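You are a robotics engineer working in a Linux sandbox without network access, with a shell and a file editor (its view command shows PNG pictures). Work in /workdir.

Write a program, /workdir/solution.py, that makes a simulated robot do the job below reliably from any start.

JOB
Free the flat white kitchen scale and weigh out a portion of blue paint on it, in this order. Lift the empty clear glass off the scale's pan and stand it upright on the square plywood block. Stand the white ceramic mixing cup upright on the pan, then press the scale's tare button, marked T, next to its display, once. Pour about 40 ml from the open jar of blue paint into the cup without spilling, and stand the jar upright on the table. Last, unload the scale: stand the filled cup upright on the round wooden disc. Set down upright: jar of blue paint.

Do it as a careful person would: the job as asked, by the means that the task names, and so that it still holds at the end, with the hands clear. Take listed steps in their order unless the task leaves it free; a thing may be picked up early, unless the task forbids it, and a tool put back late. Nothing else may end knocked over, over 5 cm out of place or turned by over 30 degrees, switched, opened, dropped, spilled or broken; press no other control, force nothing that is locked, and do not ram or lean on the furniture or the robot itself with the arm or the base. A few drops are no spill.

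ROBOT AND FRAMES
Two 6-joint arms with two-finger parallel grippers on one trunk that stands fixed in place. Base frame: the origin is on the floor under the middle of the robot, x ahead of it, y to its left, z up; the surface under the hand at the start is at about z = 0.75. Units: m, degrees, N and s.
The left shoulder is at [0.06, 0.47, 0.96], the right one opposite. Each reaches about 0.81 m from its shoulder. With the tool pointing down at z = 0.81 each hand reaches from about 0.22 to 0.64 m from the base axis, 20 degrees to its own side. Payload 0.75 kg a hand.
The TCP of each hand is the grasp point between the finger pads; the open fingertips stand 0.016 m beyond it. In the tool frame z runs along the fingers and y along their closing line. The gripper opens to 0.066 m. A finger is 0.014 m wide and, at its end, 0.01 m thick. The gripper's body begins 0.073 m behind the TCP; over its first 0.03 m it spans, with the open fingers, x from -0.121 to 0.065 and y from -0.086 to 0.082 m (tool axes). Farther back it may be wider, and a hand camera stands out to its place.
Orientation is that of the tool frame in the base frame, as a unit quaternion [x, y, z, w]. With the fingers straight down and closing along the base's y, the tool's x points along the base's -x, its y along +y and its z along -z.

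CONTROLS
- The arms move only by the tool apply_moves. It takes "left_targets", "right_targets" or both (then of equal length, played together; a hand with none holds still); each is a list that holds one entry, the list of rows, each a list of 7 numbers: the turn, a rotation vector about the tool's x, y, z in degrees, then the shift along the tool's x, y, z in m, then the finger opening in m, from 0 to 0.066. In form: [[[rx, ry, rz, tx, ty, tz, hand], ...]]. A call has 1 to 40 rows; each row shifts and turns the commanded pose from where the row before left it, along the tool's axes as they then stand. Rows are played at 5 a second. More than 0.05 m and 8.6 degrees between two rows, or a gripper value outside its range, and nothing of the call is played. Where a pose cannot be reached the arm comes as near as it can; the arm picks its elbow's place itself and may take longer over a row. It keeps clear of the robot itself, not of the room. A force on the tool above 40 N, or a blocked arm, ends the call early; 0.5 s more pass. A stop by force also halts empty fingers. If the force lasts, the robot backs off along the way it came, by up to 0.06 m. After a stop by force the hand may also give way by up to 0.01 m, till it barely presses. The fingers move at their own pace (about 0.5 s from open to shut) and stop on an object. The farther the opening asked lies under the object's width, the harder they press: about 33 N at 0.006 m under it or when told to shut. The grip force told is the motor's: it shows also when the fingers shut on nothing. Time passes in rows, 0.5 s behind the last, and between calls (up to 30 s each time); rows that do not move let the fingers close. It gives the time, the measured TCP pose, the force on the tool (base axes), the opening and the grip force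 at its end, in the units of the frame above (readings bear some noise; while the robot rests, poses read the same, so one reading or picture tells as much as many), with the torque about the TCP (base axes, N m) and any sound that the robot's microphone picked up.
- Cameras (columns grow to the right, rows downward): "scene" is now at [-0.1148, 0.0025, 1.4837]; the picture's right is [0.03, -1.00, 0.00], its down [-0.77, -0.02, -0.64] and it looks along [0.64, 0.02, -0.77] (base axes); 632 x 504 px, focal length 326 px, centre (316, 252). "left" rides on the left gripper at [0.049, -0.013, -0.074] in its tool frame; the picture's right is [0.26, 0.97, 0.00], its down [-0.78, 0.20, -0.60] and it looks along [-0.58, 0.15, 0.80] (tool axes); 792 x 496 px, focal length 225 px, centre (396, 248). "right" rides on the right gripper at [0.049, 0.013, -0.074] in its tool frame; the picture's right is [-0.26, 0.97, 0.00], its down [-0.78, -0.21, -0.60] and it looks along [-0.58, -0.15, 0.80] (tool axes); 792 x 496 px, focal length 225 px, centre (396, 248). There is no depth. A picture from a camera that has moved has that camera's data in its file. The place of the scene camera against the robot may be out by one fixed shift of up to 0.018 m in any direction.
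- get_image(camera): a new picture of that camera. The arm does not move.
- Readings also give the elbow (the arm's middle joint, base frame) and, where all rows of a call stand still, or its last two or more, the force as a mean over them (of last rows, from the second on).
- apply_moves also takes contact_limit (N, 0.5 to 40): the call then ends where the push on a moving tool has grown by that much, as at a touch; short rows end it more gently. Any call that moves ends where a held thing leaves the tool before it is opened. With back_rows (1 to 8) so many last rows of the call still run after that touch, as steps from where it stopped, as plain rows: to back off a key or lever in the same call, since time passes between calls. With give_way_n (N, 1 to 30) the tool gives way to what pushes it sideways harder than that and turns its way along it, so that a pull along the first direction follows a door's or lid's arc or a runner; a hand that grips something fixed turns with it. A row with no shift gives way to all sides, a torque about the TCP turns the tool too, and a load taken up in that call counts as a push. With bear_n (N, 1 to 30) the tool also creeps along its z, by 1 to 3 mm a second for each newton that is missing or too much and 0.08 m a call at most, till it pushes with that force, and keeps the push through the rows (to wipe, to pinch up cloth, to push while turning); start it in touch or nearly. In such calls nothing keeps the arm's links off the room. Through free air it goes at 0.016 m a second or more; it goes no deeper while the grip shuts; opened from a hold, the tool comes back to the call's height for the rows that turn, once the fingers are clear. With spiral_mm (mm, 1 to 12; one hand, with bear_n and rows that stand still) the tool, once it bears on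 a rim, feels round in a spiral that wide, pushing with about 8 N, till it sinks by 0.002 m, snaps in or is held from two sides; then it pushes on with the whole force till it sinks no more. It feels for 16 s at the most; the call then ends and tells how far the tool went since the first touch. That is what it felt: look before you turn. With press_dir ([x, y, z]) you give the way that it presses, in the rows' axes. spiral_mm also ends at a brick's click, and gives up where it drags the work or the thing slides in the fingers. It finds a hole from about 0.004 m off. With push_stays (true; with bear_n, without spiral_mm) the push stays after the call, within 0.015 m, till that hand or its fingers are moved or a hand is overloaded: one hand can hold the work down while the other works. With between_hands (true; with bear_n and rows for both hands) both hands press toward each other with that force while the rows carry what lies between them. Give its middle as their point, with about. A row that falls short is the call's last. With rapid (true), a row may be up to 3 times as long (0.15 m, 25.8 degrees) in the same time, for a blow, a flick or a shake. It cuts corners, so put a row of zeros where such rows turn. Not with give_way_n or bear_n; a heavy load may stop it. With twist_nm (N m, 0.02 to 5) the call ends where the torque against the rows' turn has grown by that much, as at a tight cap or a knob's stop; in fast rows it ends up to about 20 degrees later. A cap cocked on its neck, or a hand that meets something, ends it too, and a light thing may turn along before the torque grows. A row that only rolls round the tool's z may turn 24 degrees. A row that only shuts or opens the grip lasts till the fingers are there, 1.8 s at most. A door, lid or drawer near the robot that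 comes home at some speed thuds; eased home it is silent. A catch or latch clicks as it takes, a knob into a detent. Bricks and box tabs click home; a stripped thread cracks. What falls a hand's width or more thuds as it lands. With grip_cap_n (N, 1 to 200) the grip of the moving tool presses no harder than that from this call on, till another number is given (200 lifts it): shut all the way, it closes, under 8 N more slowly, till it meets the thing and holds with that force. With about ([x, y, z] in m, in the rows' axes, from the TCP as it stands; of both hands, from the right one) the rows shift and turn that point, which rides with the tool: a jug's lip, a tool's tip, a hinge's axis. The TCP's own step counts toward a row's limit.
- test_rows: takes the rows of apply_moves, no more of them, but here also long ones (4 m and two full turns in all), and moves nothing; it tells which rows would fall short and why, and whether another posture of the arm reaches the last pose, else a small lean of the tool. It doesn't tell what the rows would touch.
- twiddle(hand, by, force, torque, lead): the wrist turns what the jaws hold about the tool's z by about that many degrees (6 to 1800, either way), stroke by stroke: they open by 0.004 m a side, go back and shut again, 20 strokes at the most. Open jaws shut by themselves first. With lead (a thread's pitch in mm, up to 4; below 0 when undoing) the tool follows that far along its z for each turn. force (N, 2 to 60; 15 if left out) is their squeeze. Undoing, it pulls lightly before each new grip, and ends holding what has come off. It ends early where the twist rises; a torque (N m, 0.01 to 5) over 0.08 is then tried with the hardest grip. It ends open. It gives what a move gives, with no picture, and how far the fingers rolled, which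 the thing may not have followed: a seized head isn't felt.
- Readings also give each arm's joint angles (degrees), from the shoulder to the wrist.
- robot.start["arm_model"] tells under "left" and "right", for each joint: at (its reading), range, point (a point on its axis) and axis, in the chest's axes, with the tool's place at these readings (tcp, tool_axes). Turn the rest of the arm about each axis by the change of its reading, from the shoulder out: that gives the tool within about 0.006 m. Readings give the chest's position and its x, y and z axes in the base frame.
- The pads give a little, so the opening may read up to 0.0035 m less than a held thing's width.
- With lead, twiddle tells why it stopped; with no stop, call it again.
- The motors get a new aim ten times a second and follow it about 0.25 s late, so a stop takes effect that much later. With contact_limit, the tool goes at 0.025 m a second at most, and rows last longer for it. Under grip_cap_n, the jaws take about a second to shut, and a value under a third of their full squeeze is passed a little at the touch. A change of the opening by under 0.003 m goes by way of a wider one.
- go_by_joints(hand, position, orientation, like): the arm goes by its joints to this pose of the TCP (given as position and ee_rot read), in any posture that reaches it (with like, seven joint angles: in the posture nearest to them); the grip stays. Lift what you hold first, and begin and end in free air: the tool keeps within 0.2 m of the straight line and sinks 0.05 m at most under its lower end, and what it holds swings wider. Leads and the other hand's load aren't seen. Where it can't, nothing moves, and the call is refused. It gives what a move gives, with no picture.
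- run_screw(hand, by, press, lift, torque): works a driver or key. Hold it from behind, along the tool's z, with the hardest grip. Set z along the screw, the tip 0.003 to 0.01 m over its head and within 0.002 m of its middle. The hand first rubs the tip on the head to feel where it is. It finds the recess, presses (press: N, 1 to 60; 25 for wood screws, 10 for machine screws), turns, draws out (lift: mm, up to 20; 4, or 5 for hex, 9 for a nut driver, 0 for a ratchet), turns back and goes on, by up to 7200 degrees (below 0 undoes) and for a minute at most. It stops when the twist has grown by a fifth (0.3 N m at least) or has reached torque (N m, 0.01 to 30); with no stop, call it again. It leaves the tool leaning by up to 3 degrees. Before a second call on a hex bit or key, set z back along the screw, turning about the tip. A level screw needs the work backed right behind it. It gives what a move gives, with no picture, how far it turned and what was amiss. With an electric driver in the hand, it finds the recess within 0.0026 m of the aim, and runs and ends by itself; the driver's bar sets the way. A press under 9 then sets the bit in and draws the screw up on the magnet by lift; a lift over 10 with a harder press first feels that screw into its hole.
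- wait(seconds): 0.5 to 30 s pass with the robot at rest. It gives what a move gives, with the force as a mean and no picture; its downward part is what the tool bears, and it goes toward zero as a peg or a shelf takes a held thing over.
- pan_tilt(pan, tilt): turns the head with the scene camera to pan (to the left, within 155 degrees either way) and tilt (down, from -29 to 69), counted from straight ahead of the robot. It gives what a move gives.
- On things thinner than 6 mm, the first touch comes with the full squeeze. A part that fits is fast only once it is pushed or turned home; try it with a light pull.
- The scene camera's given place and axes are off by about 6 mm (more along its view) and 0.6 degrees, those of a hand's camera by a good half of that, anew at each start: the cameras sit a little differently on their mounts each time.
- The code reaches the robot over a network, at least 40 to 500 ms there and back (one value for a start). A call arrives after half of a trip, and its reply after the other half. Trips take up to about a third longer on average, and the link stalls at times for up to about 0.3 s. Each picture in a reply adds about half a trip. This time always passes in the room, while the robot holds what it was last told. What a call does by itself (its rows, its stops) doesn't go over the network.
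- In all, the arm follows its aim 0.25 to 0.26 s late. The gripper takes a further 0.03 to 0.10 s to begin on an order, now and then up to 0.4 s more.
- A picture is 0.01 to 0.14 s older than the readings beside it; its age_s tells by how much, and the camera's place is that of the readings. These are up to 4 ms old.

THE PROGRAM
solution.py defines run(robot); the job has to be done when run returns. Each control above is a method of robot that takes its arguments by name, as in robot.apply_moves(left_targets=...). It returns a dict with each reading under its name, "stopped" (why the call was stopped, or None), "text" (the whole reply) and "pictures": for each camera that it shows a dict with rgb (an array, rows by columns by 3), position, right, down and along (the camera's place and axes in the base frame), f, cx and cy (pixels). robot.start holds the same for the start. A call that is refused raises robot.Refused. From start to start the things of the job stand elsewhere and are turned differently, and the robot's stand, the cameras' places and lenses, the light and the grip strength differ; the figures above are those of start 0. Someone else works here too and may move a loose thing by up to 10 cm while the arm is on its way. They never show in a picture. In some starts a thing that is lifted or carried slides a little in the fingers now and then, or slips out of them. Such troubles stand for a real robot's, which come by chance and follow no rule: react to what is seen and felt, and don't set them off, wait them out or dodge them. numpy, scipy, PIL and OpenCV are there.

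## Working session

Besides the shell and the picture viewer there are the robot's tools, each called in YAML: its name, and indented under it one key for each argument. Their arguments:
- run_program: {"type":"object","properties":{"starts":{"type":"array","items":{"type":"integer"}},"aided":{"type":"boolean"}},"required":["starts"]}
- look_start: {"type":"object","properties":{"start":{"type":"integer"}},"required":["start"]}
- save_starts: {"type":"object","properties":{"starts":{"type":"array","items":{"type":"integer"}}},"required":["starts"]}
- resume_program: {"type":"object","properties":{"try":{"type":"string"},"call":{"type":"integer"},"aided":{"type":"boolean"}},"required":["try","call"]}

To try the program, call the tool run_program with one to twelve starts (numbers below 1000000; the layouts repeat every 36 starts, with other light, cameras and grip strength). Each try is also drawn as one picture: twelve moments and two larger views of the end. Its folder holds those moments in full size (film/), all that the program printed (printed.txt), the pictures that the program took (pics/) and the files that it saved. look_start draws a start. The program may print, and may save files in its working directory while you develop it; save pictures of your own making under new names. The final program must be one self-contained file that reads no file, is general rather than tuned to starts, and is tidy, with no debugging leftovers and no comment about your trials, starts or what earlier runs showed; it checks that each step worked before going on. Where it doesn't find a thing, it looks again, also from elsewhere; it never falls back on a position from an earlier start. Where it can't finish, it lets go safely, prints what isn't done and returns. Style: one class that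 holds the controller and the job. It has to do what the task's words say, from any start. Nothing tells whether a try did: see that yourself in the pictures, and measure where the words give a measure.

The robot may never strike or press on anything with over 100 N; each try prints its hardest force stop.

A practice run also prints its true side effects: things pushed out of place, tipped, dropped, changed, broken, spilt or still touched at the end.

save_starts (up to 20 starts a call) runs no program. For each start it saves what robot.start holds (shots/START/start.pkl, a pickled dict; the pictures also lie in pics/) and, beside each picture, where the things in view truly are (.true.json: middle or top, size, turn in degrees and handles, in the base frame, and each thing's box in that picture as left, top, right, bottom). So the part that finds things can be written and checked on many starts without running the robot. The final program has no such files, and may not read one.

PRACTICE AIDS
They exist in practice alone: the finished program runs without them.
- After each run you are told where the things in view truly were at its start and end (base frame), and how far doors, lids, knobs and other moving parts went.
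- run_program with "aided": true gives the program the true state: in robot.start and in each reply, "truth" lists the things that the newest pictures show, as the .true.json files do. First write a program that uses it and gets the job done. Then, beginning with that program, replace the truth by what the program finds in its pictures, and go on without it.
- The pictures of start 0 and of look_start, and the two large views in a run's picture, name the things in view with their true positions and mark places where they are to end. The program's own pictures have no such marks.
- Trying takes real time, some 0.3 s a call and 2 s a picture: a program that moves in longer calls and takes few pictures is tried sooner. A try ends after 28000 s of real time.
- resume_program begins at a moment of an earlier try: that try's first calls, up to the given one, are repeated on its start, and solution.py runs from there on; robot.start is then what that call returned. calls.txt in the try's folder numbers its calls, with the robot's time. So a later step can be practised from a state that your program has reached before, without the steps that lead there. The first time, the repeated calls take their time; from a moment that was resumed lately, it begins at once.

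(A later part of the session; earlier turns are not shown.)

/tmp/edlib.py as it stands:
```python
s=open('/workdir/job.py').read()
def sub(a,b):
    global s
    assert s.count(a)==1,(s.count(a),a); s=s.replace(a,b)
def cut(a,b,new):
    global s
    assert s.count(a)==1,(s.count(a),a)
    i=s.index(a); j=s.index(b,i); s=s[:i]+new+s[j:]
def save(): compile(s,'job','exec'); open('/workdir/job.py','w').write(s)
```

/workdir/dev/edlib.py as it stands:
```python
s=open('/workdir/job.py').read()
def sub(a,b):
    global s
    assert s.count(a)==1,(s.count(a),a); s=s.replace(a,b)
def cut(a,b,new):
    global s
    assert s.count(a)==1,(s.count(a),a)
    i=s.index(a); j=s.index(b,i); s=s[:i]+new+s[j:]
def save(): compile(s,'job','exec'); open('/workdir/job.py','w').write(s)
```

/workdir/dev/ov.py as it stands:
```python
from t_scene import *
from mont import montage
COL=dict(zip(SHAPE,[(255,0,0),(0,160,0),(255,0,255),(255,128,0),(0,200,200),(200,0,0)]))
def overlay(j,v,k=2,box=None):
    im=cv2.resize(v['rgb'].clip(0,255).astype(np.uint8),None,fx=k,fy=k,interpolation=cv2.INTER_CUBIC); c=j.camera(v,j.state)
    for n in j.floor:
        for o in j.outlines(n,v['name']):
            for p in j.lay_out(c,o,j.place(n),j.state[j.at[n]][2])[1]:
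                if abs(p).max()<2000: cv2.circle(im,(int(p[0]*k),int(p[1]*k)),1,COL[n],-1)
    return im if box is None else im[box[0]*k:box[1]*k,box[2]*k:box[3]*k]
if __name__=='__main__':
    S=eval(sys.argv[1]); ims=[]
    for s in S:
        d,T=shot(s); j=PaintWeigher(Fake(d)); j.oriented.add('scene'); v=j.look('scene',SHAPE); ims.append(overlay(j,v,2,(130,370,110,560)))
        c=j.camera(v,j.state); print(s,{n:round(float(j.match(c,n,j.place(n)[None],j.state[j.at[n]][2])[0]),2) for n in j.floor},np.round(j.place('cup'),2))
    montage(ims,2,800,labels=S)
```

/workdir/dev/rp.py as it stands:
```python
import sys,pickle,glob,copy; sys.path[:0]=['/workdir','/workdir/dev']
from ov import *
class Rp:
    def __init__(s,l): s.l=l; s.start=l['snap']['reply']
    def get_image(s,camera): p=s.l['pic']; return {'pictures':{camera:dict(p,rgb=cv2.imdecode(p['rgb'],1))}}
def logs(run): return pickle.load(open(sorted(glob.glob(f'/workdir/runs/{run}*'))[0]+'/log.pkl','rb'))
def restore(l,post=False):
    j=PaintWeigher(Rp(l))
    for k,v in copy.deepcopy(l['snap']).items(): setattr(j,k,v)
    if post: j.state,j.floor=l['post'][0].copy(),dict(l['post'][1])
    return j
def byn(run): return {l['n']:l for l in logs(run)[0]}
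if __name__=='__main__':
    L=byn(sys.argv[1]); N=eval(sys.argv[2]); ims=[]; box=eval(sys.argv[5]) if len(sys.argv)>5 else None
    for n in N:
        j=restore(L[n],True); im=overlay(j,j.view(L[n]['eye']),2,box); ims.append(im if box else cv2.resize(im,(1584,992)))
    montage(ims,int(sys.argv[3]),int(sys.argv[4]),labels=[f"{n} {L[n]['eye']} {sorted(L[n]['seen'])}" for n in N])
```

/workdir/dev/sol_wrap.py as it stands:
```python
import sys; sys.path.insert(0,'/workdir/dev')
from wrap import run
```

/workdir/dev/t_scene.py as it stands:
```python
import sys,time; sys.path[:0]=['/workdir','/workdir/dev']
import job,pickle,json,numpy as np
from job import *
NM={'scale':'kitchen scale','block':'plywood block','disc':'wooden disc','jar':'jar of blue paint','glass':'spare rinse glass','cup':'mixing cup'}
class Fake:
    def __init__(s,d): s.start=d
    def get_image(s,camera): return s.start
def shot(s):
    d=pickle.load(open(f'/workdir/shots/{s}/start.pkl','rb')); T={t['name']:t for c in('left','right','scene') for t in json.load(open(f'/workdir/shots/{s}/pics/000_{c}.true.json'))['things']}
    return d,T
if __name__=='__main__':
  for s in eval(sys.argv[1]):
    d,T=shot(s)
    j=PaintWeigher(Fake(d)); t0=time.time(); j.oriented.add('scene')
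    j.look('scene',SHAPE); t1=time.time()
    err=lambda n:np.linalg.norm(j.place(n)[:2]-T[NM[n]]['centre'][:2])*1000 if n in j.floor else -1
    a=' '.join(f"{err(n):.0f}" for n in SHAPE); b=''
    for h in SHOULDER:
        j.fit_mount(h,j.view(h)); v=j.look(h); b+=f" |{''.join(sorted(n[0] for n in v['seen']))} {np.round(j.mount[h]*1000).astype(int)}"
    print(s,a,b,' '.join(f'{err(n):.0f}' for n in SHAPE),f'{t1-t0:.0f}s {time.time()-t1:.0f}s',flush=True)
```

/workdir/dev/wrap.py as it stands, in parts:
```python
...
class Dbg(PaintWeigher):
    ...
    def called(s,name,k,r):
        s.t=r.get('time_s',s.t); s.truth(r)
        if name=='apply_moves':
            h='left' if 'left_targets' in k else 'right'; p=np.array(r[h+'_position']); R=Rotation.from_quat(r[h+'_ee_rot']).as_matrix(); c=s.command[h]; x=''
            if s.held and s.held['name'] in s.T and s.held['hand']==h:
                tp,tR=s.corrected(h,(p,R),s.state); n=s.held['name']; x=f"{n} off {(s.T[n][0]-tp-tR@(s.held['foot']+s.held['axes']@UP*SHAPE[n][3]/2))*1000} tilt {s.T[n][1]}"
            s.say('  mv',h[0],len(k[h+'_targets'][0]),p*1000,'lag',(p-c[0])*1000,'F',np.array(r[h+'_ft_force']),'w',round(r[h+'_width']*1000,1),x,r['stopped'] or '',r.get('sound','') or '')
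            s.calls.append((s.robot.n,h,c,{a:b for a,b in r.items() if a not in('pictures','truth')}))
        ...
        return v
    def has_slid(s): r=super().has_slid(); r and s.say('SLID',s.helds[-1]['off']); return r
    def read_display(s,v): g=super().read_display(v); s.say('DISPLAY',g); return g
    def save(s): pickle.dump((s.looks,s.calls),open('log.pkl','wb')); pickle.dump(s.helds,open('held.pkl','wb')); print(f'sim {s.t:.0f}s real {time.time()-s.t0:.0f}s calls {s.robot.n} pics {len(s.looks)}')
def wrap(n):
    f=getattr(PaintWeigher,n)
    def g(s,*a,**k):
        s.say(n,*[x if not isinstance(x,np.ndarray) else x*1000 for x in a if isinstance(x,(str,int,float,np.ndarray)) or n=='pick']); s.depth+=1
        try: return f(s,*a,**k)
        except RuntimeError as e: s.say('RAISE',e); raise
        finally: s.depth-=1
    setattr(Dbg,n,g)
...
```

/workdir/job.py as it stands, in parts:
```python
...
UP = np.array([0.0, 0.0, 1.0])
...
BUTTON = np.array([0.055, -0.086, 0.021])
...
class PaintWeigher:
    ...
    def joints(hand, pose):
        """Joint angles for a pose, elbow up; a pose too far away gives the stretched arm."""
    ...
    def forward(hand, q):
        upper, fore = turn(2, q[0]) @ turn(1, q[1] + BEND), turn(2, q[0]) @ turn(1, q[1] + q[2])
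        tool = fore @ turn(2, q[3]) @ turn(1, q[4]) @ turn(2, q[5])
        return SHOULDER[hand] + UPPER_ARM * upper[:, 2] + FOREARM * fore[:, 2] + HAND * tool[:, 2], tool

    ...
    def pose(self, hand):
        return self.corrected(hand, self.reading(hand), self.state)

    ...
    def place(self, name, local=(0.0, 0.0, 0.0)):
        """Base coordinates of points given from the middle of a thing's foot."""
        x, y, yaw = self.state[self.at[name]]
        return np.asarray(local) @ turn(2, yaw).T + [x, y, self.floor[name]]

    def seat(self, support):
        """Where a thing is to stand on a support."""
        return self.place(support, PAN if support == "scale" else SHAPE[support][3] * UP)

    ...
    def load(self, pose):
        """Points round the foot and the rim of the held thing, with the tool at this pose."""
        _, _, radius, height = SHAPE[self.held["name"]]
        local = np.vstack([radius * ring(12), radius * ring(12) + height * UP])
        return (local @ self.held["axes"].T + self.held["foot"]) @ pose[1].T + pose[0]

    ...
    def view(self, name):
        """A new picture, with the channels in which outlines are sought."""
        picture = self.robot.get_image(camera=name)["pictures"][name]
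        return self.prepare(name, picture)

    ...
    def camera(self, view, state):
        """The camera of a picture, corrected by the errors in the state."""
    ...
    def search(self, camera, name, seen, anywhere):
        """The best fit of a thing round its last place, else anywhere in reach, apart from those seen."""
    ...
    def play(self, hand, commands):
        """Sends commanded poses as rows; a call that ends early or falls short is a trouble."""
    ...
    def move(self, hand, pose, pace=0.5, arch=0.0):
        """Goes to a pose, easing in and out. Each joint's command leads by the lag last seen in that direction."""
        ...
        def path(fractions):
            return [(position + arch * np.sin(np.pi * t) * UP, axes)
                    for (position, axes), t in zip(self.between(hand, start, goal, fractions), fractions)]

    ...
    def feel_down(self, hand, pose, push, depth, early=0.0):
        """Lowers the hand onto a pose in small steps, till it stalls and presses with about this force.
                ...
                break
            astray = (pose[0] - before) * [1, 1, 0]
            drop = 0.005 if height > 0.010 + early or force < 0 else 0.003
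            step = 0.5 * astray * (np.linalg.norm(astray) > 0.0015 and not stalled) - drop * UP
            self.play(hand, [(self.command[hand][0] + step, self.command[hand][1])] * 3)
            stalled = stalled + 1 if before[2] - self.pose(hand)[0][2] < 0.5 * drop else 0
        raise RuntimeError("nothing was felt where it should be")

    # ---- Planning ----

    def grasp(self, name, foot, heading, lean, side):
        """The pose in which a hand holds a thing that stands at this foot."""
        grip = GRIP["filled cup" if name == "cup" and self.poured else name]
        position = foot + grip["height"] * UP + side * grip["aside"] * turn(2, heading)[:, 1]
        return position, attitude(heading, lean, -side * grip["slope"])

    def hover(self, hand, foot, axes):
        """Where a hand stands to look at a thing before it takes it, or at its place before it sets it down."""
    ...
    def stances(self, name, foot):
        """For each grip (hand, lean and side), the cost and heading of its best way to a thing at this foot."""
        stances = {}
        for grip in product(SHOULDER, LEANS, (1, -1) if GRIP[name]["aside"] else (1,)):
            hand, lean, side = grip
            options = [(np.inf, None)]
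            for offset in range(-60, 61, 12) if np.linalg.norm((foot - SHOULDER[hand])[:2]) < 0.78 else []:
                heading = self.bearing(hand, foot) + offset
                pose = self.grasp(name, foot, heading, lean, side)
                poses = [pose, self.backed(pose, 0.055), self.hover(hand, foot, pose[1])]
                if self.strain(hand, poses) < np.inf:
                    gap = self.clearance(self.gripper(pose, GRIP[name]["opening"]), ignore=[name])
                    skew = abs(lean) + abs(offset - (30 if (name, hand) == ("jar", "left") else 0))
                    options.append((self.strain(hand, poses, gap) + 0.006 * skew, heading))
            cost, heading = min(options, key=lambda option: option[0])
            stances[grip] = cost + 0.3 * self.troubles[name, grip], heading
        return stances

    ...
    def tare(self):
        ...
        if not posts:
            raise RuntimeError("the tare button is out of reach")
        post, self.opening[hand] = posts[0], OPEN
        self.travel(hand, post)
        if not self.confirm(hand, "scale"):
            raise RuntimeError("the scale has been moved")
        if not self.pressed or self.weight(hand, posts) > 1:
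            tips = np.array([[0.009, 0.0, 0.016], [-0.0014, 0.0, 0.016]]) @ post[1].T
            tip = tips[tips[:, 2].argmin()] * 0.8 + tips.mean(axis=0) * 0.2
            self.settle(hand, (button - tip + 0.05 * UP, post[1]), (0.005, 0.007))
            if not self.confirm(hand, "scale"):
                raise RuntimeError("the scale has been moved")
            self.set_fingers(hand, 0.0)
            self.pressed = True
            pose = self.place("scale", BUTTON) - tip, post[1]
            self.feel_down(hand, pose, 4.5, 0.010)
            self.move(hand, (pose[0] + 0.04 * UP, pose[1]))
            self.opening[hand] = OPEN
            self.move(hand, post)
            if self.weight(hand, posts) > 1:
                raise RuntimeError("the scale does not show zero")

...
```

```bash
cd /workdir; cp job.py solution.py; for s in 229 208; do awk '/ tare/,/ pour/' runs/022_start$s/mylog.txt | cut -c1-170; done
```

```text
 97   190  tare
 97   190   inspect cup
 97   190   park right
 98   192     mv l 6 [430.1  37.9 870.6] lag [ 0.5  3.2 -2.5] F [-10.   12.7   1.6] w 66.2   
 99   192   look left scale[ 0.4 -1. ]e[ 4.5 -1.6] jar[0.3 0. ]e[ 4.7 -2.8] q [ 0.3 -0.2 -0.1 -0.7 -0.4 -1.4]
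100   195     mv l 6 [463.9  57.3 836. ] lag [-2.2  1.9 -0.9] F [-22.4  22.3  -0.2] w 66.2   
101   195   look left scale[-0.3  0.1]e[ 4.2 -1.5] jar[-0.3  0.1]e[ 4.5 -2.7] q [ 0.3 -0.2 -0.  -0.7 -0.4 -1.4]
102   197     mv l 2 [465.7  56.7 836.2] lag [-0.4  1.3 -0.7] F [-16.1  16.7   0.9] w 0.0   
102   197   feel_down left 4.5 0.01
103   198      mv l 3 [463.1  59.6 819.7] lag [2.7 0.5 4.7] F [ 6.1 -6.3  5.2] w 0.0   
104   200      mv l 3 [461.7  58.5 802.3] lag [2.8 1.  3.8] F [-0.8  1.9  4.8] w 0.0   
105   201      mv l 3 [461.9  58.1 797.4] lag [3.  0.6 3.9] F [ 6.6 -6.   5.8] w 0.0   
106   202      mv l 3 [461.6  58.5 791.8] lag [2.7 1.  3.3] F [ 5.9 -5.6  5.2] w 0.0   
107   204      mv l 3 [461.1  58.7 787.9] lag [2.2 1.2 2.4] F [ 2.1 -0.7  4.7] w 0.0   
108   205       TRUE button 0.0014
108   205      mv l 3 [460.5  59.2 783.2] lag [0.9 2.1 0.7] F [-10.7  11.7   4.6] w 0.0   
109   206       TRUE button 0.002
109   206      mv l 3 [461.3  58.6 782.6] lag [0.6 2.2 3.1] F [-21.8  23.1   5.5] w 0.0   
110   207       TRUE button 0.002
110   207      mv l 3 [461.8  58.2 782.6] lag [1.1 1.8 6.1] F [-13.6  15.5   9.2] w 0.0   
111   209       TRUE button 0.002
111   209      mv l 3 [462.   57.6 782.5] lag [1.3 1.2 9. ] F [-15.   15.3  11.9] w 0.0   
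112   210     mv l 5 [462.3  56.9 819.2] lag [ -3.6   5.1 -25.8] F [ 9.  -8.7 -6.3] w 0.0   
113   212     mv l 6 [427.3  37.5 871.5] lag [ -2.4   6.  -26.3] F [-1.9  2.9 -7.8] w 66.1   
114   212   look left scale[ 0.1 -0.2]e[ 4.3 -1.7] jar[ 0.1 -0. ]e[ 4.6 -2.7] cup[ 0.  -0.1]e[ 3.5 -1.1] q [ 0.3 -0.2 -0.  -0.7 -0.5 -1.4]
114   212   DISPLAY 0
114   212  pour
 80   162  tare
 80   162   inspect cup
 80   162   park right
 81   164     mv l 6 [369.9  -4.9 873.6] lag [-0.7  0.9  2.4] F [-10.1  16.6   1.2] w 65.4   
 82   164   look left scale[0.  0.5]e[ 9.  -3.4] jar[-0.8  1.1]e[10.  -4.7] q [-0.2  0.2 -0.5  1.5 -1.1 -1.1]
 83   167     mv l 7 [410.4   8.5 837.4] lag [-1.7  0.8  1.6] F [-15.8  19.6   2. ] w 65.4   
 84   167   look left scale[-0.9  0.7]e[ 8.1 -2.7] jar[-1.   1.2]e[ 9.1 -3.5] q [-0.3  0.2 -0.4  1.5 -1.1 -1.4]
 85   169     mv l 2 [411.7   6.8 837.9] lag [-0.4 -0.9  2.1] F [-8.9  9.9  1.7] w 0.2   
 85   169   feel_down left 4.5 0.01
 86   170      mv l 3 [413.8   8.2 826.7] lag [ 2.1 -3.5  6.2] F [ 2.6 -4.1  5.6] w 0.2   
 87   171      mv l 2 [412.5  12.6 821.3] lag [ 2.5 -2.5  3.5] F [ 2.8 -4.4  4.4] w 0.2   
 88   172      mv l 3 [411.7  12.3 807. ] lag [ 4.  -0.5  6.9] F [ 2.  -1.8  5.3] w 0.2   
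 89   174      mv l 3 [411.   12.7 799.8] lag [3.5 0.6 4.7] F [-5.8  9.1  4.5] w 0.2   
 90   175      mv l 3 [411.   12.  795.1] lag [3.3 0.8 5. ] F [-3.9  5.4  4.5] w 0.2   
 91   176      mv l 3 [410.6  11.4 792.8] lag [2.9 0.2 5.7] F [-2.   4.6  4.3] w 0.2   
 92   177      mv l 3 [410.4  11.8 788.4] lag [2.7 0.6 4.3] F [-6.5  8.3  4.6] w 0.2   
 93   178      mv l 3 [410.9  11.  787.1] lag [ 3.2 -0.2  6. ] F [-3.6  6.2  5.2] w 0.2   
 94   180       TRUE button 0.0017
 94   180      mv l 3 [411.3  10.6 785.4] lag [ 3.6 -0.6  7.3] F [-3.1  2.6  7.5] w 0.2   
 95   181       TRUE button 0.002
 95   181      mv l 3 [411.4  10.5 784.9] lag [ 3.7 -0.7  9.8] F [-11.9  17.1   9.9] w 0.2   
 96   182       TRUE button 0.002
 96   182      mv l 3 [411.6  10.2 784.9] lag [ 3.9 -1.  12.8] F [-4.4  8.  11.3] w 0.2   
 97   183       TRUE button 0.002
 97   183      mv l 3 [412.   10.  784.9] lag [ 4.3 -1.2 15.8] F [-7.5 11.6 14.2] w 0.2   
 98   185     mv l 5 [408.8  10.8 817.9] lag [ -1.9   3.9 -24.8] F [ 1.5  0.1 -7.6] w 0.2   
 99   187     mv l 7 [368.9  -5.3 877.5] lag [  0.7   0.2 -19.8] F [ 13.4 -18.5  -3.6] w 65.9   
100   187   look left scale[-0. -0.]e[ 8.  -2.8] jar[0.  0.1]e[ 9.1 -3.4] q [-0.3  0.2 -0.4  1.5 -1.1 -1.3]
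100   187   DISPLAY 0
100   187  pour
```

```bash
cd /workdir; sed -n '100,126p' runs/021_start229/calls.txt | tr '\n' ';' | sed 's/apply_moves/mv/g; s/get_image/IMG/g'; echo; grep -n "" runs/019_start208/calls.txt | sed -n '76,112p' | cut -d: -f2 | tr '\n' ';' | sed 's/apply_moves/mv/g; s/get_image/IMG/g'; cat > solution.py <<'EOF'
def run(robot):
    s=robot.start
    print({k:s[k] for k in ('time_s','left_position','left_ee_rot','left_ft_force','left_width','left_joint angles') if k in s})
    for cam in ('left','scene'):
        r=robot.get_image(camera=cam)
        for t in r.get('truth',[]):
            if 'scale' in t['name']: print(cam,t['name'],t.get('centre'),t.get('now'))
EOF
```

```text
100 200.7 s mv;101 200.8 s IMG;102 203.2 s mv;103 203.4 s IMG;104 205.8 s mv;105 205.9 s IMG;106 207.9 s mv;107 209.1 s mv;108 210.4 s mv;109 211.7 s mv;110 212.9 s mv;111 214.2 s mv;112 215.5 s mv;113 216.8 s mv;114 218.0 s mv;115 219.3 s mv;116 220.6 s mv;117 222.2 s mv;118 224.1 s mv;119 224.3 s IMG;120 228.5 s mv;121 228.6 s IMG;122 231.5 s mv;123 231.6 s IMG;124 233.2 s mv;125 234.4 s mv;126 235.7 s mv;
76 171.1 s mv;77 173.1 s mv;78 175.1 s mv;79 175.2 s IMG;80 177.8 s mv;81 177.8 s IMG;82 180.7 s mv;83 180.8 s IMG;84 182.7 s mv;85 183.9 s mv;86 185.2 s mv;87 186.4 s mv;88 187.6 s mv;89 188.8 s mv;90 190.0 s mv;91 191.2 s mv;92 192.4 s mv;93 193.6 s mv;94 194.8 s mv;95 196.0 s mv;96 197.7 s mv;97 199.7 s mv;98 199.8 s IMG;99 203.2 s mv;100 203.3 s IMG;101 206.3 s mv;102 206.4 s IMG;103 208.2 s mv;104 209.4 s mv;105 210.8 s mv;106 212.0 s mv;107 212.1 s IMG;108 214.3 s mv;109 214.4 s IMG;110 217.2 s mv;111 217.3 s IMG;112 221.3 s mv;
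```

resume_program:
  try: "021_start229"
  call: 112
  aided: true

```text
start 229: the program ran to its end; ended at 214 s after 2 calls; force stops 0; side effects: none; picture: runs/023_start229/film.png
truly, at the start (base frame, m): spare rinse glass middle [0.4, 0.168, 0.797], turned -90.0 degrees; plywood block middle [0.274, -0.228, 0.759], turned 163.0 degrees; mixing cup middle [0.329, 0.365, 0.776], turned 27.0 degrees; kitchen scale pan top [0.4, 0.168, 0.768], turned 0.0 degrees; kitchen scale tare button middle [0.455, 0.064, 0.769], slid to -0.0 (shut 0.0, open 0.002); jar of blue paint middle [0.476, -0.027, 0.781], turned -47.0 degrees; white table top [0.619, -0.412, 0.75], turned -90.0 degrees; wooden disc middle [0.514, 0.405, 0.754], turned -10.0 degrees; kitchen scale middle [0.4, 0.15, 0.759], turned 0.0 degrees
truly, at the end (base frame, m): spare rinse glass middle [0.277, -0.228, 0.797], turned -119.0 degrees; plywood block middle [0.274, -0.228, 0.759], turned 163.0 degrees; mixing cup middle [0.405, 0.168, 0.794], turned 8.0 degrees; kitchen scale tare button middle [0.455, 0.064, 0.769], slid to -0.0 (shut 0.0, open 0.002); jar of blue paint middle [0.476, -0.027, 0.781], turned -47.0 degrees; white table top [0.619, -0.412, 0.75], turned -90.0 degrees; kitchen scale middle [0.4, 0.15, 0.759], turned 0.0 degrees; black turntable middle [0.686, -0.132, 0.813], turned to -0.0 degrees (shut 0.0, open 360.0); rinse glass middle [0.635, -0.324, 0.779], turned -105.0 degrees
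truly, parts that move: kitchen scale tare button slides from 0 (shut) to 2 (open) mm: -0 at the start, -0 to -0 on the way, -0 at the end; black turntable turns from 0 (shut) to 360 (open) degrees: -0 at the start, -0 to -0 on the way, -0 at the end
{'time_s': 213.4, 'left_position': [0.4637, 0.0585, 0.786], 'left_ee_rot': [0.401, 0.916, 0.012, -0.011], 'left_ft_force': [-17.1, 17.0, 3.9], 'left_width': 0.0001, 'left_joint angles': [45.8, 60.7, 0.0, 42.7, -0.7, 78.4, -1.4]}
left kitchen scale pan None None
left kitchen scale tare button [0.455, 0.064, 0.769] -0.0
left kitchen scale [0.4, 0.15, 0.759] None
scene kitchen scale pan None None
scene kitchen scale tare button [0.455, 0.064, 0.769] -0.0
scene kitchen scale [0.4, 0.15, 0.759] None
```

resume_program:
  try: "021_start229"
  call: 116
  aided: true

```text
start 229: the program ran to its end; ended at 219 s after 2 calls; force stops 0; side effects: scale tare is still touched; picture: runs/024_start229/film.png
truly, at the start (base frame, m): spare rinse glass middle [0.4, 0.168, 0.797], turned -90.0 degrees; plywood block middle [0.274, -0.228, 0.759], turned 163.0 degrees; mixing cup middle [0.329, 0.365, 0.776], turned 27.0 degrees; kitchen scale pan top [0.4, 0.168, 0.768], turned 0.0 degrees; kitchen scale tare button middle [0.455, 0.064, 0.769], slid to -0.0 (shut 0.0, open 0.002); jar of blue paint middle [0.476, -0.027, 0.781], turned -47.0 degrees; white table top [0.619, -0.412, 0.75], turned -90.0 degrees; wooden disc middle [0.514, 0.405, 0.754], turned -10.0 degrees; kitchen scale middle [0.4, 0.15, 0.759], turned 0.0 degrees
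truly, at the end (base frame, m): spare rinse glass middle [0.277, -0.228, 0.797], turned -119.0 degrees; plywood block middle [0.274, -0.228, 0.759], turned 163.0 degrees; mixing cup middle [0.405, 0.168, 0.794], turned 8.0 degrees; kitchen scale tare button middle [0.455, 0.064, 0.767], slid to 0.002 (shut 0.0, open 0.002); jar of blue paint middle [0.476, -0.027, 0.781], turned -47.0 degrees; white table top [0.619, -0.412, 0.75], turned -90.0 degrees; kitchen scale middle [0.4, 0.15, 0.759], turned 0.0 degrees; black turntable middle [0.686, -0.132, 0.813], turned to -0.0 degrees (shut 0.0, open 360.0); rinse glass middle [0.635, -0.324, 0.779], turned -105.0 degrees
truly, parts that move: kitchen scale tare button slides from 0 (shut) to 2 (open) mm: -0 at the start, -0 to 2 on the way, 2 at the end; black turntable turns from 0 (shut) to 360 (open) degrees: -0 at the start, -0 to -0 on the way, -0 at the end
{'time_s': 218.4, 'left_position': [0.4652, 0.0571, 0.7824], 'left_ee_rot': [0.401, 0.916, 0.01, -0.005], 'left_ft_force': [14.8, -15.4, 14.4], 'left_width': 0.0001, 'left_joint angles': [45.8, 60.8, 0.0, 43.1, -0.8, 77.1, -1.3]}
left kitchen scale tare button [0.455, 0.064, 0.767] 0.002
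left kitchen scale [0.4, 0.15, 0.759] None
scene kitchen scale tare button [0.455, 0.064, 0.767] 0.002
scene kitchen scale [0.4, 0.15, 0.759] None
```

resume_program:
  try: "019_start208"
  call: 95
  aided: true

```text
start 208: the program ran to its end; ended at 196 s after 2 calls; force stops 0; side effects: scale tare is still touched; picture: runs/025_start208/film.png
truly, at the start (base frame, m): spare rinse glass middle [0.35, 0.118, 0.797], turned -90.0 degrees; plywood block middle [0.329, -0.22, 0.759], turned -140.0 degrees; mixing cup middle [0.264, 0.362, 0.776], turned 16.0 degrees; kitchen scale pan top [0.35, 0.118, 0.768], turned 0.0 degrees; kitchen scale tare button middle [0.405, 0.014, 0.769], slid to -0.0 (shut 0.0, open 0.002); jar of blue paint middle [0.428, -0.077, 0.781], turned -74.0 degrees; white table top [0.569, -0.462, 0.75], turned -90.0 degrees; wooden disc middle [0.428, 0.378, 0.754], turned 53.0 degrees; kitchen scale middle [0.35, 0.1, 0.759], turned 0.0 degrees; black turntable middle [0.636, -0.182, 0.813], turned to -0.0 degrees (shut 0.0, open 360.0); rinse glass middle [0.585, -0.374, 0.779], turned -105.0 degrees
truly, at the end (base frame, m): spare rinse glass middle [0.332, -0.221, 0.797], turned -160.0 degrees; plywood block middle [0.33, -0.22, 0.759], turned -140.0 degrees; mixing cup middle [0.354, 0.117, 0.794], turned 67.0 degrees; kitchen scale tare button middle [0.405, 0.014, 0.767], slid to 0.002 (shut 0.0, open 0.002); jar of blue paint middle [0.428, -0.077, 0.781], turned -74.0 degrees; white table top [0.569, -0.462, 0.75], turned -90.0 degrees; wooden disc middle [0.428, 0.378, 0.754], turned 53.0 degrees; kitchen scale middle [0.35, 0.1, 0.759], turned 0.0 degrees; black turntable middle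 [0.636, -0.182, 0.813], turned to -0.0 degrees (shut 0.0, open 360.0); rinse glass middle [0.585, -0.374, 0.779], turned -105.0 degrees
truly, parts that move: kitchen scale tare button slides from 0 (shut) to 2 (open) mm: -0 at the start, -0 to 2 on the way, 2 at the end; black turntable turns from 0 (shut) to 360 (open) degrees: -0 at the start, -0 to -0 on the way, -0 at the end
{'time_s': 195.3, 'left_position': [0.4149, 0.0095, 0.7848], 'left_ee_rot': [0.443, 0.894, -0.04, 0.049], 'left_ft_force': [6.6, -8.7, 15.3], 'left_width': 0.0, 'left_joint angles': [51.8, 53.6, 0.0, 57.3, 1.9, 62.1, -1.8]}
left kitchen scale pan None None
left kitchen scale tare button [0.405, 0.014, 0.767] 0.002
left kitchen scale [0.35, 0.1, 0.759] None
scene kitchen scale pan None None
scene kitchen scale tare button [0.405, 0.014, 0.767] 0.002
scene kitchen scale [0.35, 0.1, 0.759] None
```

```bash
cd /workdir; cp job.py solution.py; ls -d runs/02[3-9]*; ls runs/023*/pics
```

```text
runs/023_start229
runs/024_start229
runs/025_start208
138_left.json
138_left.png
139_scene.json
139_scene.png
```

```bash
cd /workdir; python3 - <<'EOF'
from PIL import Image
import glob
im=Image.new('RGB',(1260,420))
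for i,r in enumerate(['023','024','025']):
    p=glob.glob(f'runs/{r}*/pics/*left.png')[-1]
    im.paste(Image.open(p).convert('RGB').crop((310,90,490,270)).resize((420,420),Image.LANCZOS),(i*420,0))
im.save('/tmp/m.png')
EOF
cat > solution.py <<'EOF'
def run(robot):
    s=robot.start
    print({k:s[k] for k in ('time_s','left_position','left_ee_rot','left_ft_force','left_width','left_joint angles') if k in s})
    for cam in ('left',):
        r=robot.get_image(camera=cam)
        for t in r.get('truth',[]):
            if 'scale' in t['name']: print(cam,t['name'],t.get('centre'),t.get('now'))
EOF
```

```text
(no output)
```

View /tmp/m.png

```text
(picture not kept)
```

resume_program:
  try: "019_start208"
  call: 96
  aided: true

```text
start 208: the program ran to its end; ended at 197 s after 1 calls; force stops 0; side effects: none; picture: runs/026_start208/film.png
truly, at the start (base frame, m): spare rinse glass middle [0.35, 0.118, 0.797], turned -90.0 degrees; plywood block middle [0.329, -0.22, 0.759], turned -140.0 degrees; mixing cup middle [0.264, 0.362, 0.776], turned 16.0 degrees; kitchen scale pan top [0.35, 0.118, 0.768], turned 0.0 degrees; kitchen scale tare button middle [0.405, 0.014, 0.769], slid to -0.0 (shut 0.0, open 0.002); jar of blue paint middle [0.428, -0.077, 0.781], turned -74.0 degrees; white table top [0.569, -0.462, 0.75], turned -90.0 degrees; wooden disc middle [0.428, 0.378, 0.754], turned 53.0 degrees; kitchen scale middle [0.35, 0.1, 0.759], turned 0.0 degrees; black turntable middle [0.636, -0.182, 0.813], turned to -0.0 degrees (shut 0.0, open 360.0); rinse glass middle [0.585, -0.374, 0.779], turned -105.0 degrees
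truly, at the end (base frame, m): spare rinse glass middle [0.332, -0.221, 0.797], turned -160.0 degrees; plywood block middle [0.33, -0.22, 0.759], turned -140.0 degrees; mixing cup middle [0.347, 0.122, 0.794], turned 65.0 degrees; kitchen scale tare button middle [0.395, 0.018, 0.769], slid to -0.0 (shut 0.0, open 0.002); jar of blue paint middle [0.428, -0.077, 0.781], turned -74.0 degrees; white table top [0.569, -0.462, 0.75], turned -90.0 degrees; wooden disc middle [0.428, 0.378, 0.754], turned 53.0 degrees; kitchen scale middle [0.342, 0.105, 0.759], turned -2.0 degrees; black turntable middle [0.636, -0.182, 0.813], turned to -0.0 degrees (shut 0.0, open 360.0); rinse glass middle [0.585, -0.374, 0.779], turned -105.0 degrees
truly, parts that move: kitchen scale tare button slides from 0 (shut) to 2 (open) mm: -0 at the start, -0 to 2 on the way, -0 at the end; black turntable turns from 0 (shut) to 360 (open) degrees: -0 at the start, -0 to -0 on the way, -0 at the end
{'time_s': 196.9, 'left_position': [0.4085, 0.0128, 0.8161], 'left_ee_rot': [0.444, 0.894, -0.032, 0.036], 'left_ft_force': [-1.3, 1.8, -8.9], 'left_width': 0.0001, 'left_joint angles': [52.1, 50.8, 0.0, 56.5, 1.7, 67.5, -1.4]}
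left kitchen scale pan None None
left kitchen scale tare button [0.395, 0.018, 0.769] -0.0
left kitchen scale [0.342, 0.105, 0.759] None
```

```bash
cd /workdir; cp job.py solution.py
```

```text
(no output)
```

```bash
cd /workdir; tac runs/022_start224/mylog.txt | awk '/ pick cup/{print; exit} {print}' | tac | grep -v " park " | sed 's/  */ /g; s/\[ /[/g' | cut -c1-150 | head -42
```

```text
163 279 pick cup ('left', 45, 1) -65.36181468558658
164 286 mv l 27 [441.4 167.9 917.6] lag [-3.4 2. 1.4] F [-11.3 6.9 2.6] w 35.8 
165 286 look left scale[1.3 0.6]e[10.4 -6. ] disc[-0.4 -0.9]e[16.8 -5.6] jar[0.2 0.1]e[8.7 -7.5] cup[0.4 0.8]e[9.6 -4.7] q [0.9 -0. 0.3 -2.9 -2.7 -1.3
166 289 mv l 8 [481.2 140.7 863.7] lag [-1.2 1.6 1.7] F [-12.1 6.4 3.8] w 35.8 
167 289 look left disc[-1. 0.3]e[15.8 -5.3] jar[-0.1 -0.1]e[8.6 -7.6] cup[-0.1 0.2]e[9.5 -4.5] q [0.9 -0. 0.3 -2.9 -2.7 -1.3]
168 290 mv l 2 [478.4 136.5 854. ] lag [2.5 -0.7 6.2] F [3.7 -0.2 6.2] w 35.8 
169 292 mv l 3 [481.5 126. 834.3] lag [-1.9 0.9 2.5] F [-11.5 7.5 5.4] w 35.8 
170 293 mv l 3 [481.9 117.8 815.6] lag [-3.1 0.8 2.7] F [-10.9 7.6 5.3] w 35.8 
171 294 TRUE cup moved [4. -6. 1.] tilt 1
171 294 mv l 2 [483.5 116.2 816.6] lag [-1.5 -0.8 3.7] F [-4.6 3.8 5.3] w 6.0 
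173 296 mv l 7 [481.2 120.9 853. ] lag [-6.6 1.4 -22.7] F [-0.3 -1.4 -11.3] w 5.7 cup off [-5. 1. -2.9] tilt 3 
175 299 mv l 9 [441.4 172.5 913.8] lag [-1.3 -0.9 -13.8] F [13.6 -7.7 -7.7] w 5.7 cup off [-5.3 0.7 -2.2] tilt 3 
176 299 put [684.8 173.7 759. ] -25.37178447927427 disc
177 303 mv l 15 [628.8 211.4 900.2] lag [-3.4 -0.1 -2.8] F [-17.4 6.8 0.3] w 5.7 cup off [-5. 3.6 -3.2] tilt 3 
178 303 look left q [0.9 -0. 0.3 -2.9 -2.7 -1.3]
179 303 look scene scale[0. -0.3]e[10.4 -6.2] block[0.3 -0.1]e[5.6 -7.7] disc[3.9 3. ]e[19.8 -2.3] jar[-0.1 -0. ]e[8.5 -7.7] glass[0.2 -0.2]e[5.3 -8.6
179 303 set_down [688.8 176.7 759. ] -25.37178447927427
180 303 feel_down left 2.0 0.008 0.0
181 307 mv l 10 [692.2 199.2 833.2] lag [-2.5 -1. -3.8] F [-24.8 7.6 1.7] w 5.7 cup off [-5.2 3.5 -3.4] tilt 3 
182 308 mv l 2 [692.5 197.4 819.8] lag [-0.6 -2.6 1. ] F [4. -2.2 3.5] w 5.6 cup off [-4.7 3.6 -3. ] tilt 3 
183 309 mv l 3 [692.3 197.8 814. ] lag [-1.2 -3.4 0.2] F [0.7 -1. 3.6] w 5.6 cup off [-4.6 3.1 -3.2] tilt 3 
184 310 mv l 3 [692.4 198.3 807.5] lag [-1.5 -3.8 -1.3] F [-0.3 -0.5 4.1] w 5.6 cup off [-4.7 3.4 -3.6] tilt 3 
185 311 mv l 3 [692.6 198.7 805.5] lag [-1.3 -3.4 -0.3] F [-0.8 0.8 4.8] w 5.6 cup off [-5.1 3.9 -3.6] tilt 3 
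186 313 mv l 3 [692.8 198.7 805.4] lag [-1.1 -3.4 2.6] F [0.9 -1. 4.6] w 5.6 cup off [-4.3 3.8 -3.5] tilt 3 
187 314 mv l 3 [693.3 198.7 804.8] lag [-0.6 -3.4 5. ] F [-14.2 5. 8. ] w 5.6 cup off [-5. 3.9 -3. ] tilt 2 
187 314 release
188 315 TRUE cup moved [0. -1. -1.] tilt 0
188 315 mv l 2 [693.6 198.3 802.7] lag [-0.3 -3.8 2.9] F [1.8 -0.8 4.8] w 35.6 
189 317 mv l 7 [677.3 210.1 838.6] lag [-4. -1.9 -24.4] F [21.1 -7.5 -8. ] w 35.6 
190 319 mv l 7 [631.4 210.4 904.8] lag [-0.6 -1.3 -21.5] F [16.6 -5.8 -5.9] w 35.6 
191 319 look left disc[-10.1 -0.6]e[8.7 -1.9] cup[5.9 -0.1]e[10.9 -3.3] q [0.9 -0. 0.3 -2.9 -2.7 -1.3]
191 319 inspect cup
191 319 check
191 319 find glass cup jar block disc
192 324 mv l 21 [289.2 552.6 1025.5] lag [3.1 -1.4 -3.6] F [12.6 2.6 2.7] w 35.6 
193 324 look scene scale[-0.3 -0.2]e[9.9 -6.4] jar[-0.3 0. ]e[8.2 -7.6] glass[0.2 -0.1]e[5.5 -8.7] cup[3.3 -1.3]e[14.2 -4.6] q 
193 324 visit right [267.7 -283.8 750. ]
194 328 mv r 11 [293.7 -269.2 976.4] lag [-0.5 -4.7 1.6] F [-7.9 -7.9 -2. ] w 66.0 
195 328 look right block[-0.7 -0.1]e[5.1 -7.9] glass[-0.9 0.9]e[4.6 -7.8] q [0.8 0.2 -0.3 -3.9 -0.6 2.2]
195 328 visit left [679.6 175.7 750. ]
196 332 mv r 11 [299.3 -488.8 1018.4] lag [4.8 -0.8 -4.6] F [11.2 -1. 2.1] w 66.0 
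197 337 mv l 23 [593.2 197.4 964.5] lag [-3.2 2.5 -1.8] F [-16.5 11.7 -1.5] w 35.6 
```

```bash
cd /workdir; cat > dev/disc.py <<'EOF'
import glob,re,sys,numpy as np
for d in sorted(sum([glob.glob(f'/workdir/runs/{r}_start*') for r in sys.argv[1:]],[])):
    try: L=open(d+'/mylog.txt').read().split('\n')
    except: continue
    idx=[i for i,l in enumerate(L) if ' put ' in l and l.endswith('disc')]
    if not idx: continue
    i=idx[0]; pk=[l for l in L[:i] if 'pick cup' in l][-1]
    look=[l for l in L[i:] if 'look left' in l][0]
    import pickle
    T=pickle.load(open(d+'/log.pkl','rb'))[0][-1]['T']
    print(d.split('/')[-1],re.search(r"\(.*\)",pk).group(0),'seen' if 'disc[' in look else 'HEAD',np.round(T['disc'][0][:2],2),np.round((T['cup'][0]-T['disc'][0])[:2]*1000),look.split()[0])
EOF
OMP_NUM_THREADS=1 python3 dev/disc.py 016 018 022
```

```text
016_start119 ('left', 0, -1) seen [0.51 0.48] [ 1. -1.] 165
016_start121 ('left', 0, -1) seen [0.52 0.41] [ 0. -2.] 185
016_start122 ('left', 10, -1) seen [0.57 0.27] [ 2. -3.] 166
016_start123 ('left', 10, -1) seen [0.59 0.36] [ 1. -1.] 181
016_start124 ('left', 10, 1) seen [0.58 0.37] [5. 4.] 154
016_start126 ('left', 10, -1) seen [0.64 0.38] [ 0. -3.] 162
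016_start127 ('left', 20, 1) seen [0.67 0.25] [5. 3.] 180
016_start128 ('left', 0, -1) seen [0.48 0.37] [ 1. -4.] 187
016_start130 ('left', 10, -1) seen [0.63 0.35] [ 2. -5.] 155
016_start5 ('left', 20, -1) seen [0.65 0.35] [ 8. -5.] 149
018_start116 ('left', 38, -1) seen [0.67 0.18] [ 3. -6.] 314
018_start120 ('left', 0, -1) seen [0.53 0.37] [ 1. -3.] 212
018_start127 ('left', 20, -1) seen [0.67 0.26] [ 1. -5.] 211
018_start40 ('left', 10, -1) seen [0.58 0.46] [ 4. -2.] 231
018_start57 ('left', 0, -1) seen [0.5  0.44] [4. 1.] 170
018_start64 ('left', 0, -1) seen [0.43 0.38] [ 1. -3.] 195
018_start66 ('left', 20, 1) seen [0.64 0.39] [4. 4.] 239
018_start67 ('left', 10, -1) seen [0.63 0.36] [-1. -3.] 188
018_start68 ('left', 38, -1) seen [0.7  0.29] [ 2. -3.] 199
018_start69 ('left', 20, 1) seen [0.61 0.3 ] [7. 3.] 219
018_start70 ('left', 10, -1) seen [0.61 0.37] [ 2. -1.] 280
018_start71 ('left', 30, 1) HEAD [0.71 0.4 ] [8. 7.] 205
022_start208 ('left', 0, -1) seen [0.43 0.38] [ 5. -2.] 208
022_start212 ('left', 38, -1) seen [0.7  0.29] [ 6. -5.] 171
022_start224 ('left', 45, 1) HEAD [0.67 0.18] [14.  1.] 178
022_start229 ('left', 0, 1) seen [0.52 0.4 ] [2. 3.] 199
```

```bash
cd /workdir; cat dev/t_plan.py | head -50; OMP_NUM_THREADS=1 python3 dev/t_plan.py "range(36)" > /tmp/plan_old.txt 2>&1; head -5 /tmp/plan_old.txt
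```

```text
from t_scene import *
np.set_printoptions(precision=2,suppress=True,linewidth=200)
for s in eval(sys.argv[1]):
    d,T=shot(s); j=PaintWeigher(Fake(d)); t0=time.time()
    for h in SHOULDER: j.fit_mount(h,j.view(h))
    j.overview=j.view('scene')
    for n in SHAPE: j.enter(n,[*T[NM[n]]['centre'][:2],T[NM[n]]['yaw']])
    out=[]
    def do(n,goal,wanted=None):
        o=n[0]+':'
        for i in range(3):
            try: grip,take,spot,drop=j.plan(n,goal,wanted)
            except RuntimeError: o+='FAIL'; break
            o+=f" {grip[0][0]}{grip[1]}{'+-'[grip[2]<0] if n=='cup' else ''}({take-j.bearing(grip[0],j.place(n)):.0f},{j.stances(n,j.place(n))[grip][0]:.1f})"
            if spot is goal and wanted: break
            j.enter(n,[*spot[:2],0])
            if spot is goal: o+=f"[{j.stances(n,spot)[grip][0]:.1f}]"; break
        out.append(o)
    do('glass',j.seat('block')); do('cup',j.seat('scale')); W=j.pouring_stances(); do('jar',j.place('cup'),W)
    out.append(' '.join(f'{g[1]}:{c:.1f}@{h}' for g,(c,h) in W.items())); do('cup',j.seat('disc'))
    print(s,' | '.join(out),f'{time.time()-t0:.0f}s',flush=True)
0 g: r45(0,1.3)[1.4] | c: l10+(0,0.3)[0.9] | j: l45(0,1.9) | 20:1.1@30 30:0.7@30 38:0.5@30 45:0.4@20 | c: l20-(0,0.9)[1.1] 4s
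1 g: l38(-48,1.3)[1.1] | c: l0+(0,0.2)[0.8] | j: l45(24,1.2) | 20:0.7@30 30:0.5@30 38:0.4@10 45:0.2@0 | c: l10+(0,0.9)[1.0] 4s
2 g: l30(-48,1.3)[1.1] | c: l0+(0,0.3)[0.8] | j: l38(12,1.1) | 20:0.7@30 30:0.5@30 38:0.4@10 45:0.2@0 | c: l20+(0,1.0)[1.1] 4s
3 g: r45(0,1.3)[1.3] | c: l0+(0,0.2)[1.0] | j: l45(24,0.9) | 20:1.1@30 30:0.7@30 38:0.5@30 45:0.4@20 | c: l20+(0,0.9)[1.0] 4s
4 g: l10(0,1.0) r0(0,0.5)[0.9] | c: l0+(0,0.2)[0.8] | j: l45(24,0.8) | 20:0.7@30 30:0.5@10 38:0.3@0 45:0.2@0 | c: l0+(0,0.8)[0.9] 9s
```

```bash
cd /workdir; cat > /tmp/e.py <<'EOF'
exec(open('/workdir/dev/edlib.py').read())
sub('''        """For each grip (hand, lean and side), the cost and heading of its best way to a thing at this foot."""
''','''        """For each grip (hand, lean and side), the cost and heading of its best way to a thing at this foot.

        A grip costs more if it has gone wrong before, or if it leans and hangs the cup before the camera.
        """
''')
sub('''            stances[grip] = cost + 0.3 * self.troubles[name, grip], heading
''','''            blind = name == "cup" and lean > 20 and side * self.lens[hand]["position"][1] < 0
            stances[grip] = cost + 0.3 * self.troubles[name, grip] + 0.15 * blind, heading
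''')
sub('''            tip = tips[tips[:, 2].argmin()] * 0.8 + tips.mean(axis=0) * 0.2
''','''            tip = np.r_[tips[:, :2].mean(axis=0), tips[:, 2].min()]
''')
sub('''            pose = self.place("scale", BUTTON) - tip, post[1]
            self.feel_down(hand, pose, 4.5, 0.010)
            self.move(hand, (pose[0] + 0.04 * UP, pose[1]))
''','''            self.feel_down(hand, (self.place("scale", BUTTON) - tip, post[1]), 4.5, 0.010)
            self.lift_off(hand)
''')
sub('''    # ---- Planning ----
''','''    def lift_off(self, hand):
        """Raises a hand by the shoulder alone, so that the fingertips don't drag what they press on."""
        q = self.joints(hand, self.command[hand])
        self.play(hand, [self.forward(hand, q - [0, lift, 0, 0, 0, 0]) for lift in np.linspace(1.5, 7.5, 5)])

    # ---- Planning ----
''')
save()
EOF
python3 /tmp/e.py; OMP_NUM_THREADS=1 python3 dev/t_plan.py "range(36)" > /tmp/plan_new.txt 2>&1; diff <(sed 's/ [0-9]*s$//' /tmp/plan_old.txt | awk -F'|' '{print substr($1,1,3) $2 $5}') <(sed 's/ [0-9]*s$//' /tmp/plan_new.txt| awk -F'|' '{print substr($1,1,3) $2 $5}') | grep '^[<>]'
python3 - <<'EOF'
p='/workdir/dev/wrap.py'; s=open(p).read()
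if 'lift_off' not in s:
    s=s.replace("    def has_slid(s):","""    def lift_off(s,hand):
        cv2.imwrite('press.png',s.robot.get_image(camera=hand)['pictures'][hand]['rgb'][90:270,310:490,::-1]); super().lift_off(hand)
    def has_slid(s):""")
    open(p,'w').write(s)
EOF
cp dev/sol_wrap.py solution.py
```

```text
< 35  c: l0-(24,0.7)[0.8]  c: l30+(-24,1.1)[1.1]
> 35  c: l0-(24,0.7)[0.8]  c: l30-(24,1.1)[1.1]
```

```bash
cd /workdir/dev; grep "^8 " /tmp/plan_new.txt; cat > /tmp/t.py <<'EOF'
import sys; sys.path[:0]=['/workdir','/workdir/dev']
from rp import *
for run,n in (('022_start224',163),('018_start71',190)):
    L=byn(run); k=max(x for x in L if x<=n); j=restore(L[k],True); j.poured=52; j.held=None
    j.state,j.floor=L[k]['post']
    if 'cup' not in j.floor: j.floor['cup']=0.768
    a=j.stances('cup',j.place('cup')); b=j.stances('cup',j.seat('disc'))
    print(run,k,j.place('cup'),sorted([(round(a[g][0]+b[g][0],2),g) for g in a])[:5])
EOF
OMP_NUM_THREADS=1 python3 /tmp/t.py 2>&1 | sed 's/np.float64//g'
```

```text
8 g: r45(0,1.3)[2.1] | c: l0+(0,0.2)[1.0] | j: l45(24,1.0) | 20:1.1@30 30:0.7@30 38:0.5@30 45:0.4@20 | c: l38-(24,1.1)[1.1] 10s
022_start224 163 [0.46719052 0.11149529 0.768     ] [((1.86), ('left', 38, -1)), ((1.89), ('left', 45, -1)), ((2.04), ('left', 30, -1)), ((2.16), ('left', 38, 1)), ((2.16), ('left', 45, 1))]
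018_start71 189 [0.45078793 0.22189335 0.768     ] [((1.68), ('left', 30, -1)), ((1.69), ('left', 20, -1)), ((1.69), ('left', 20, 1)), ((1.73), ('left', 38, -1)), ((1.85), ('left', 45, -1))]
```

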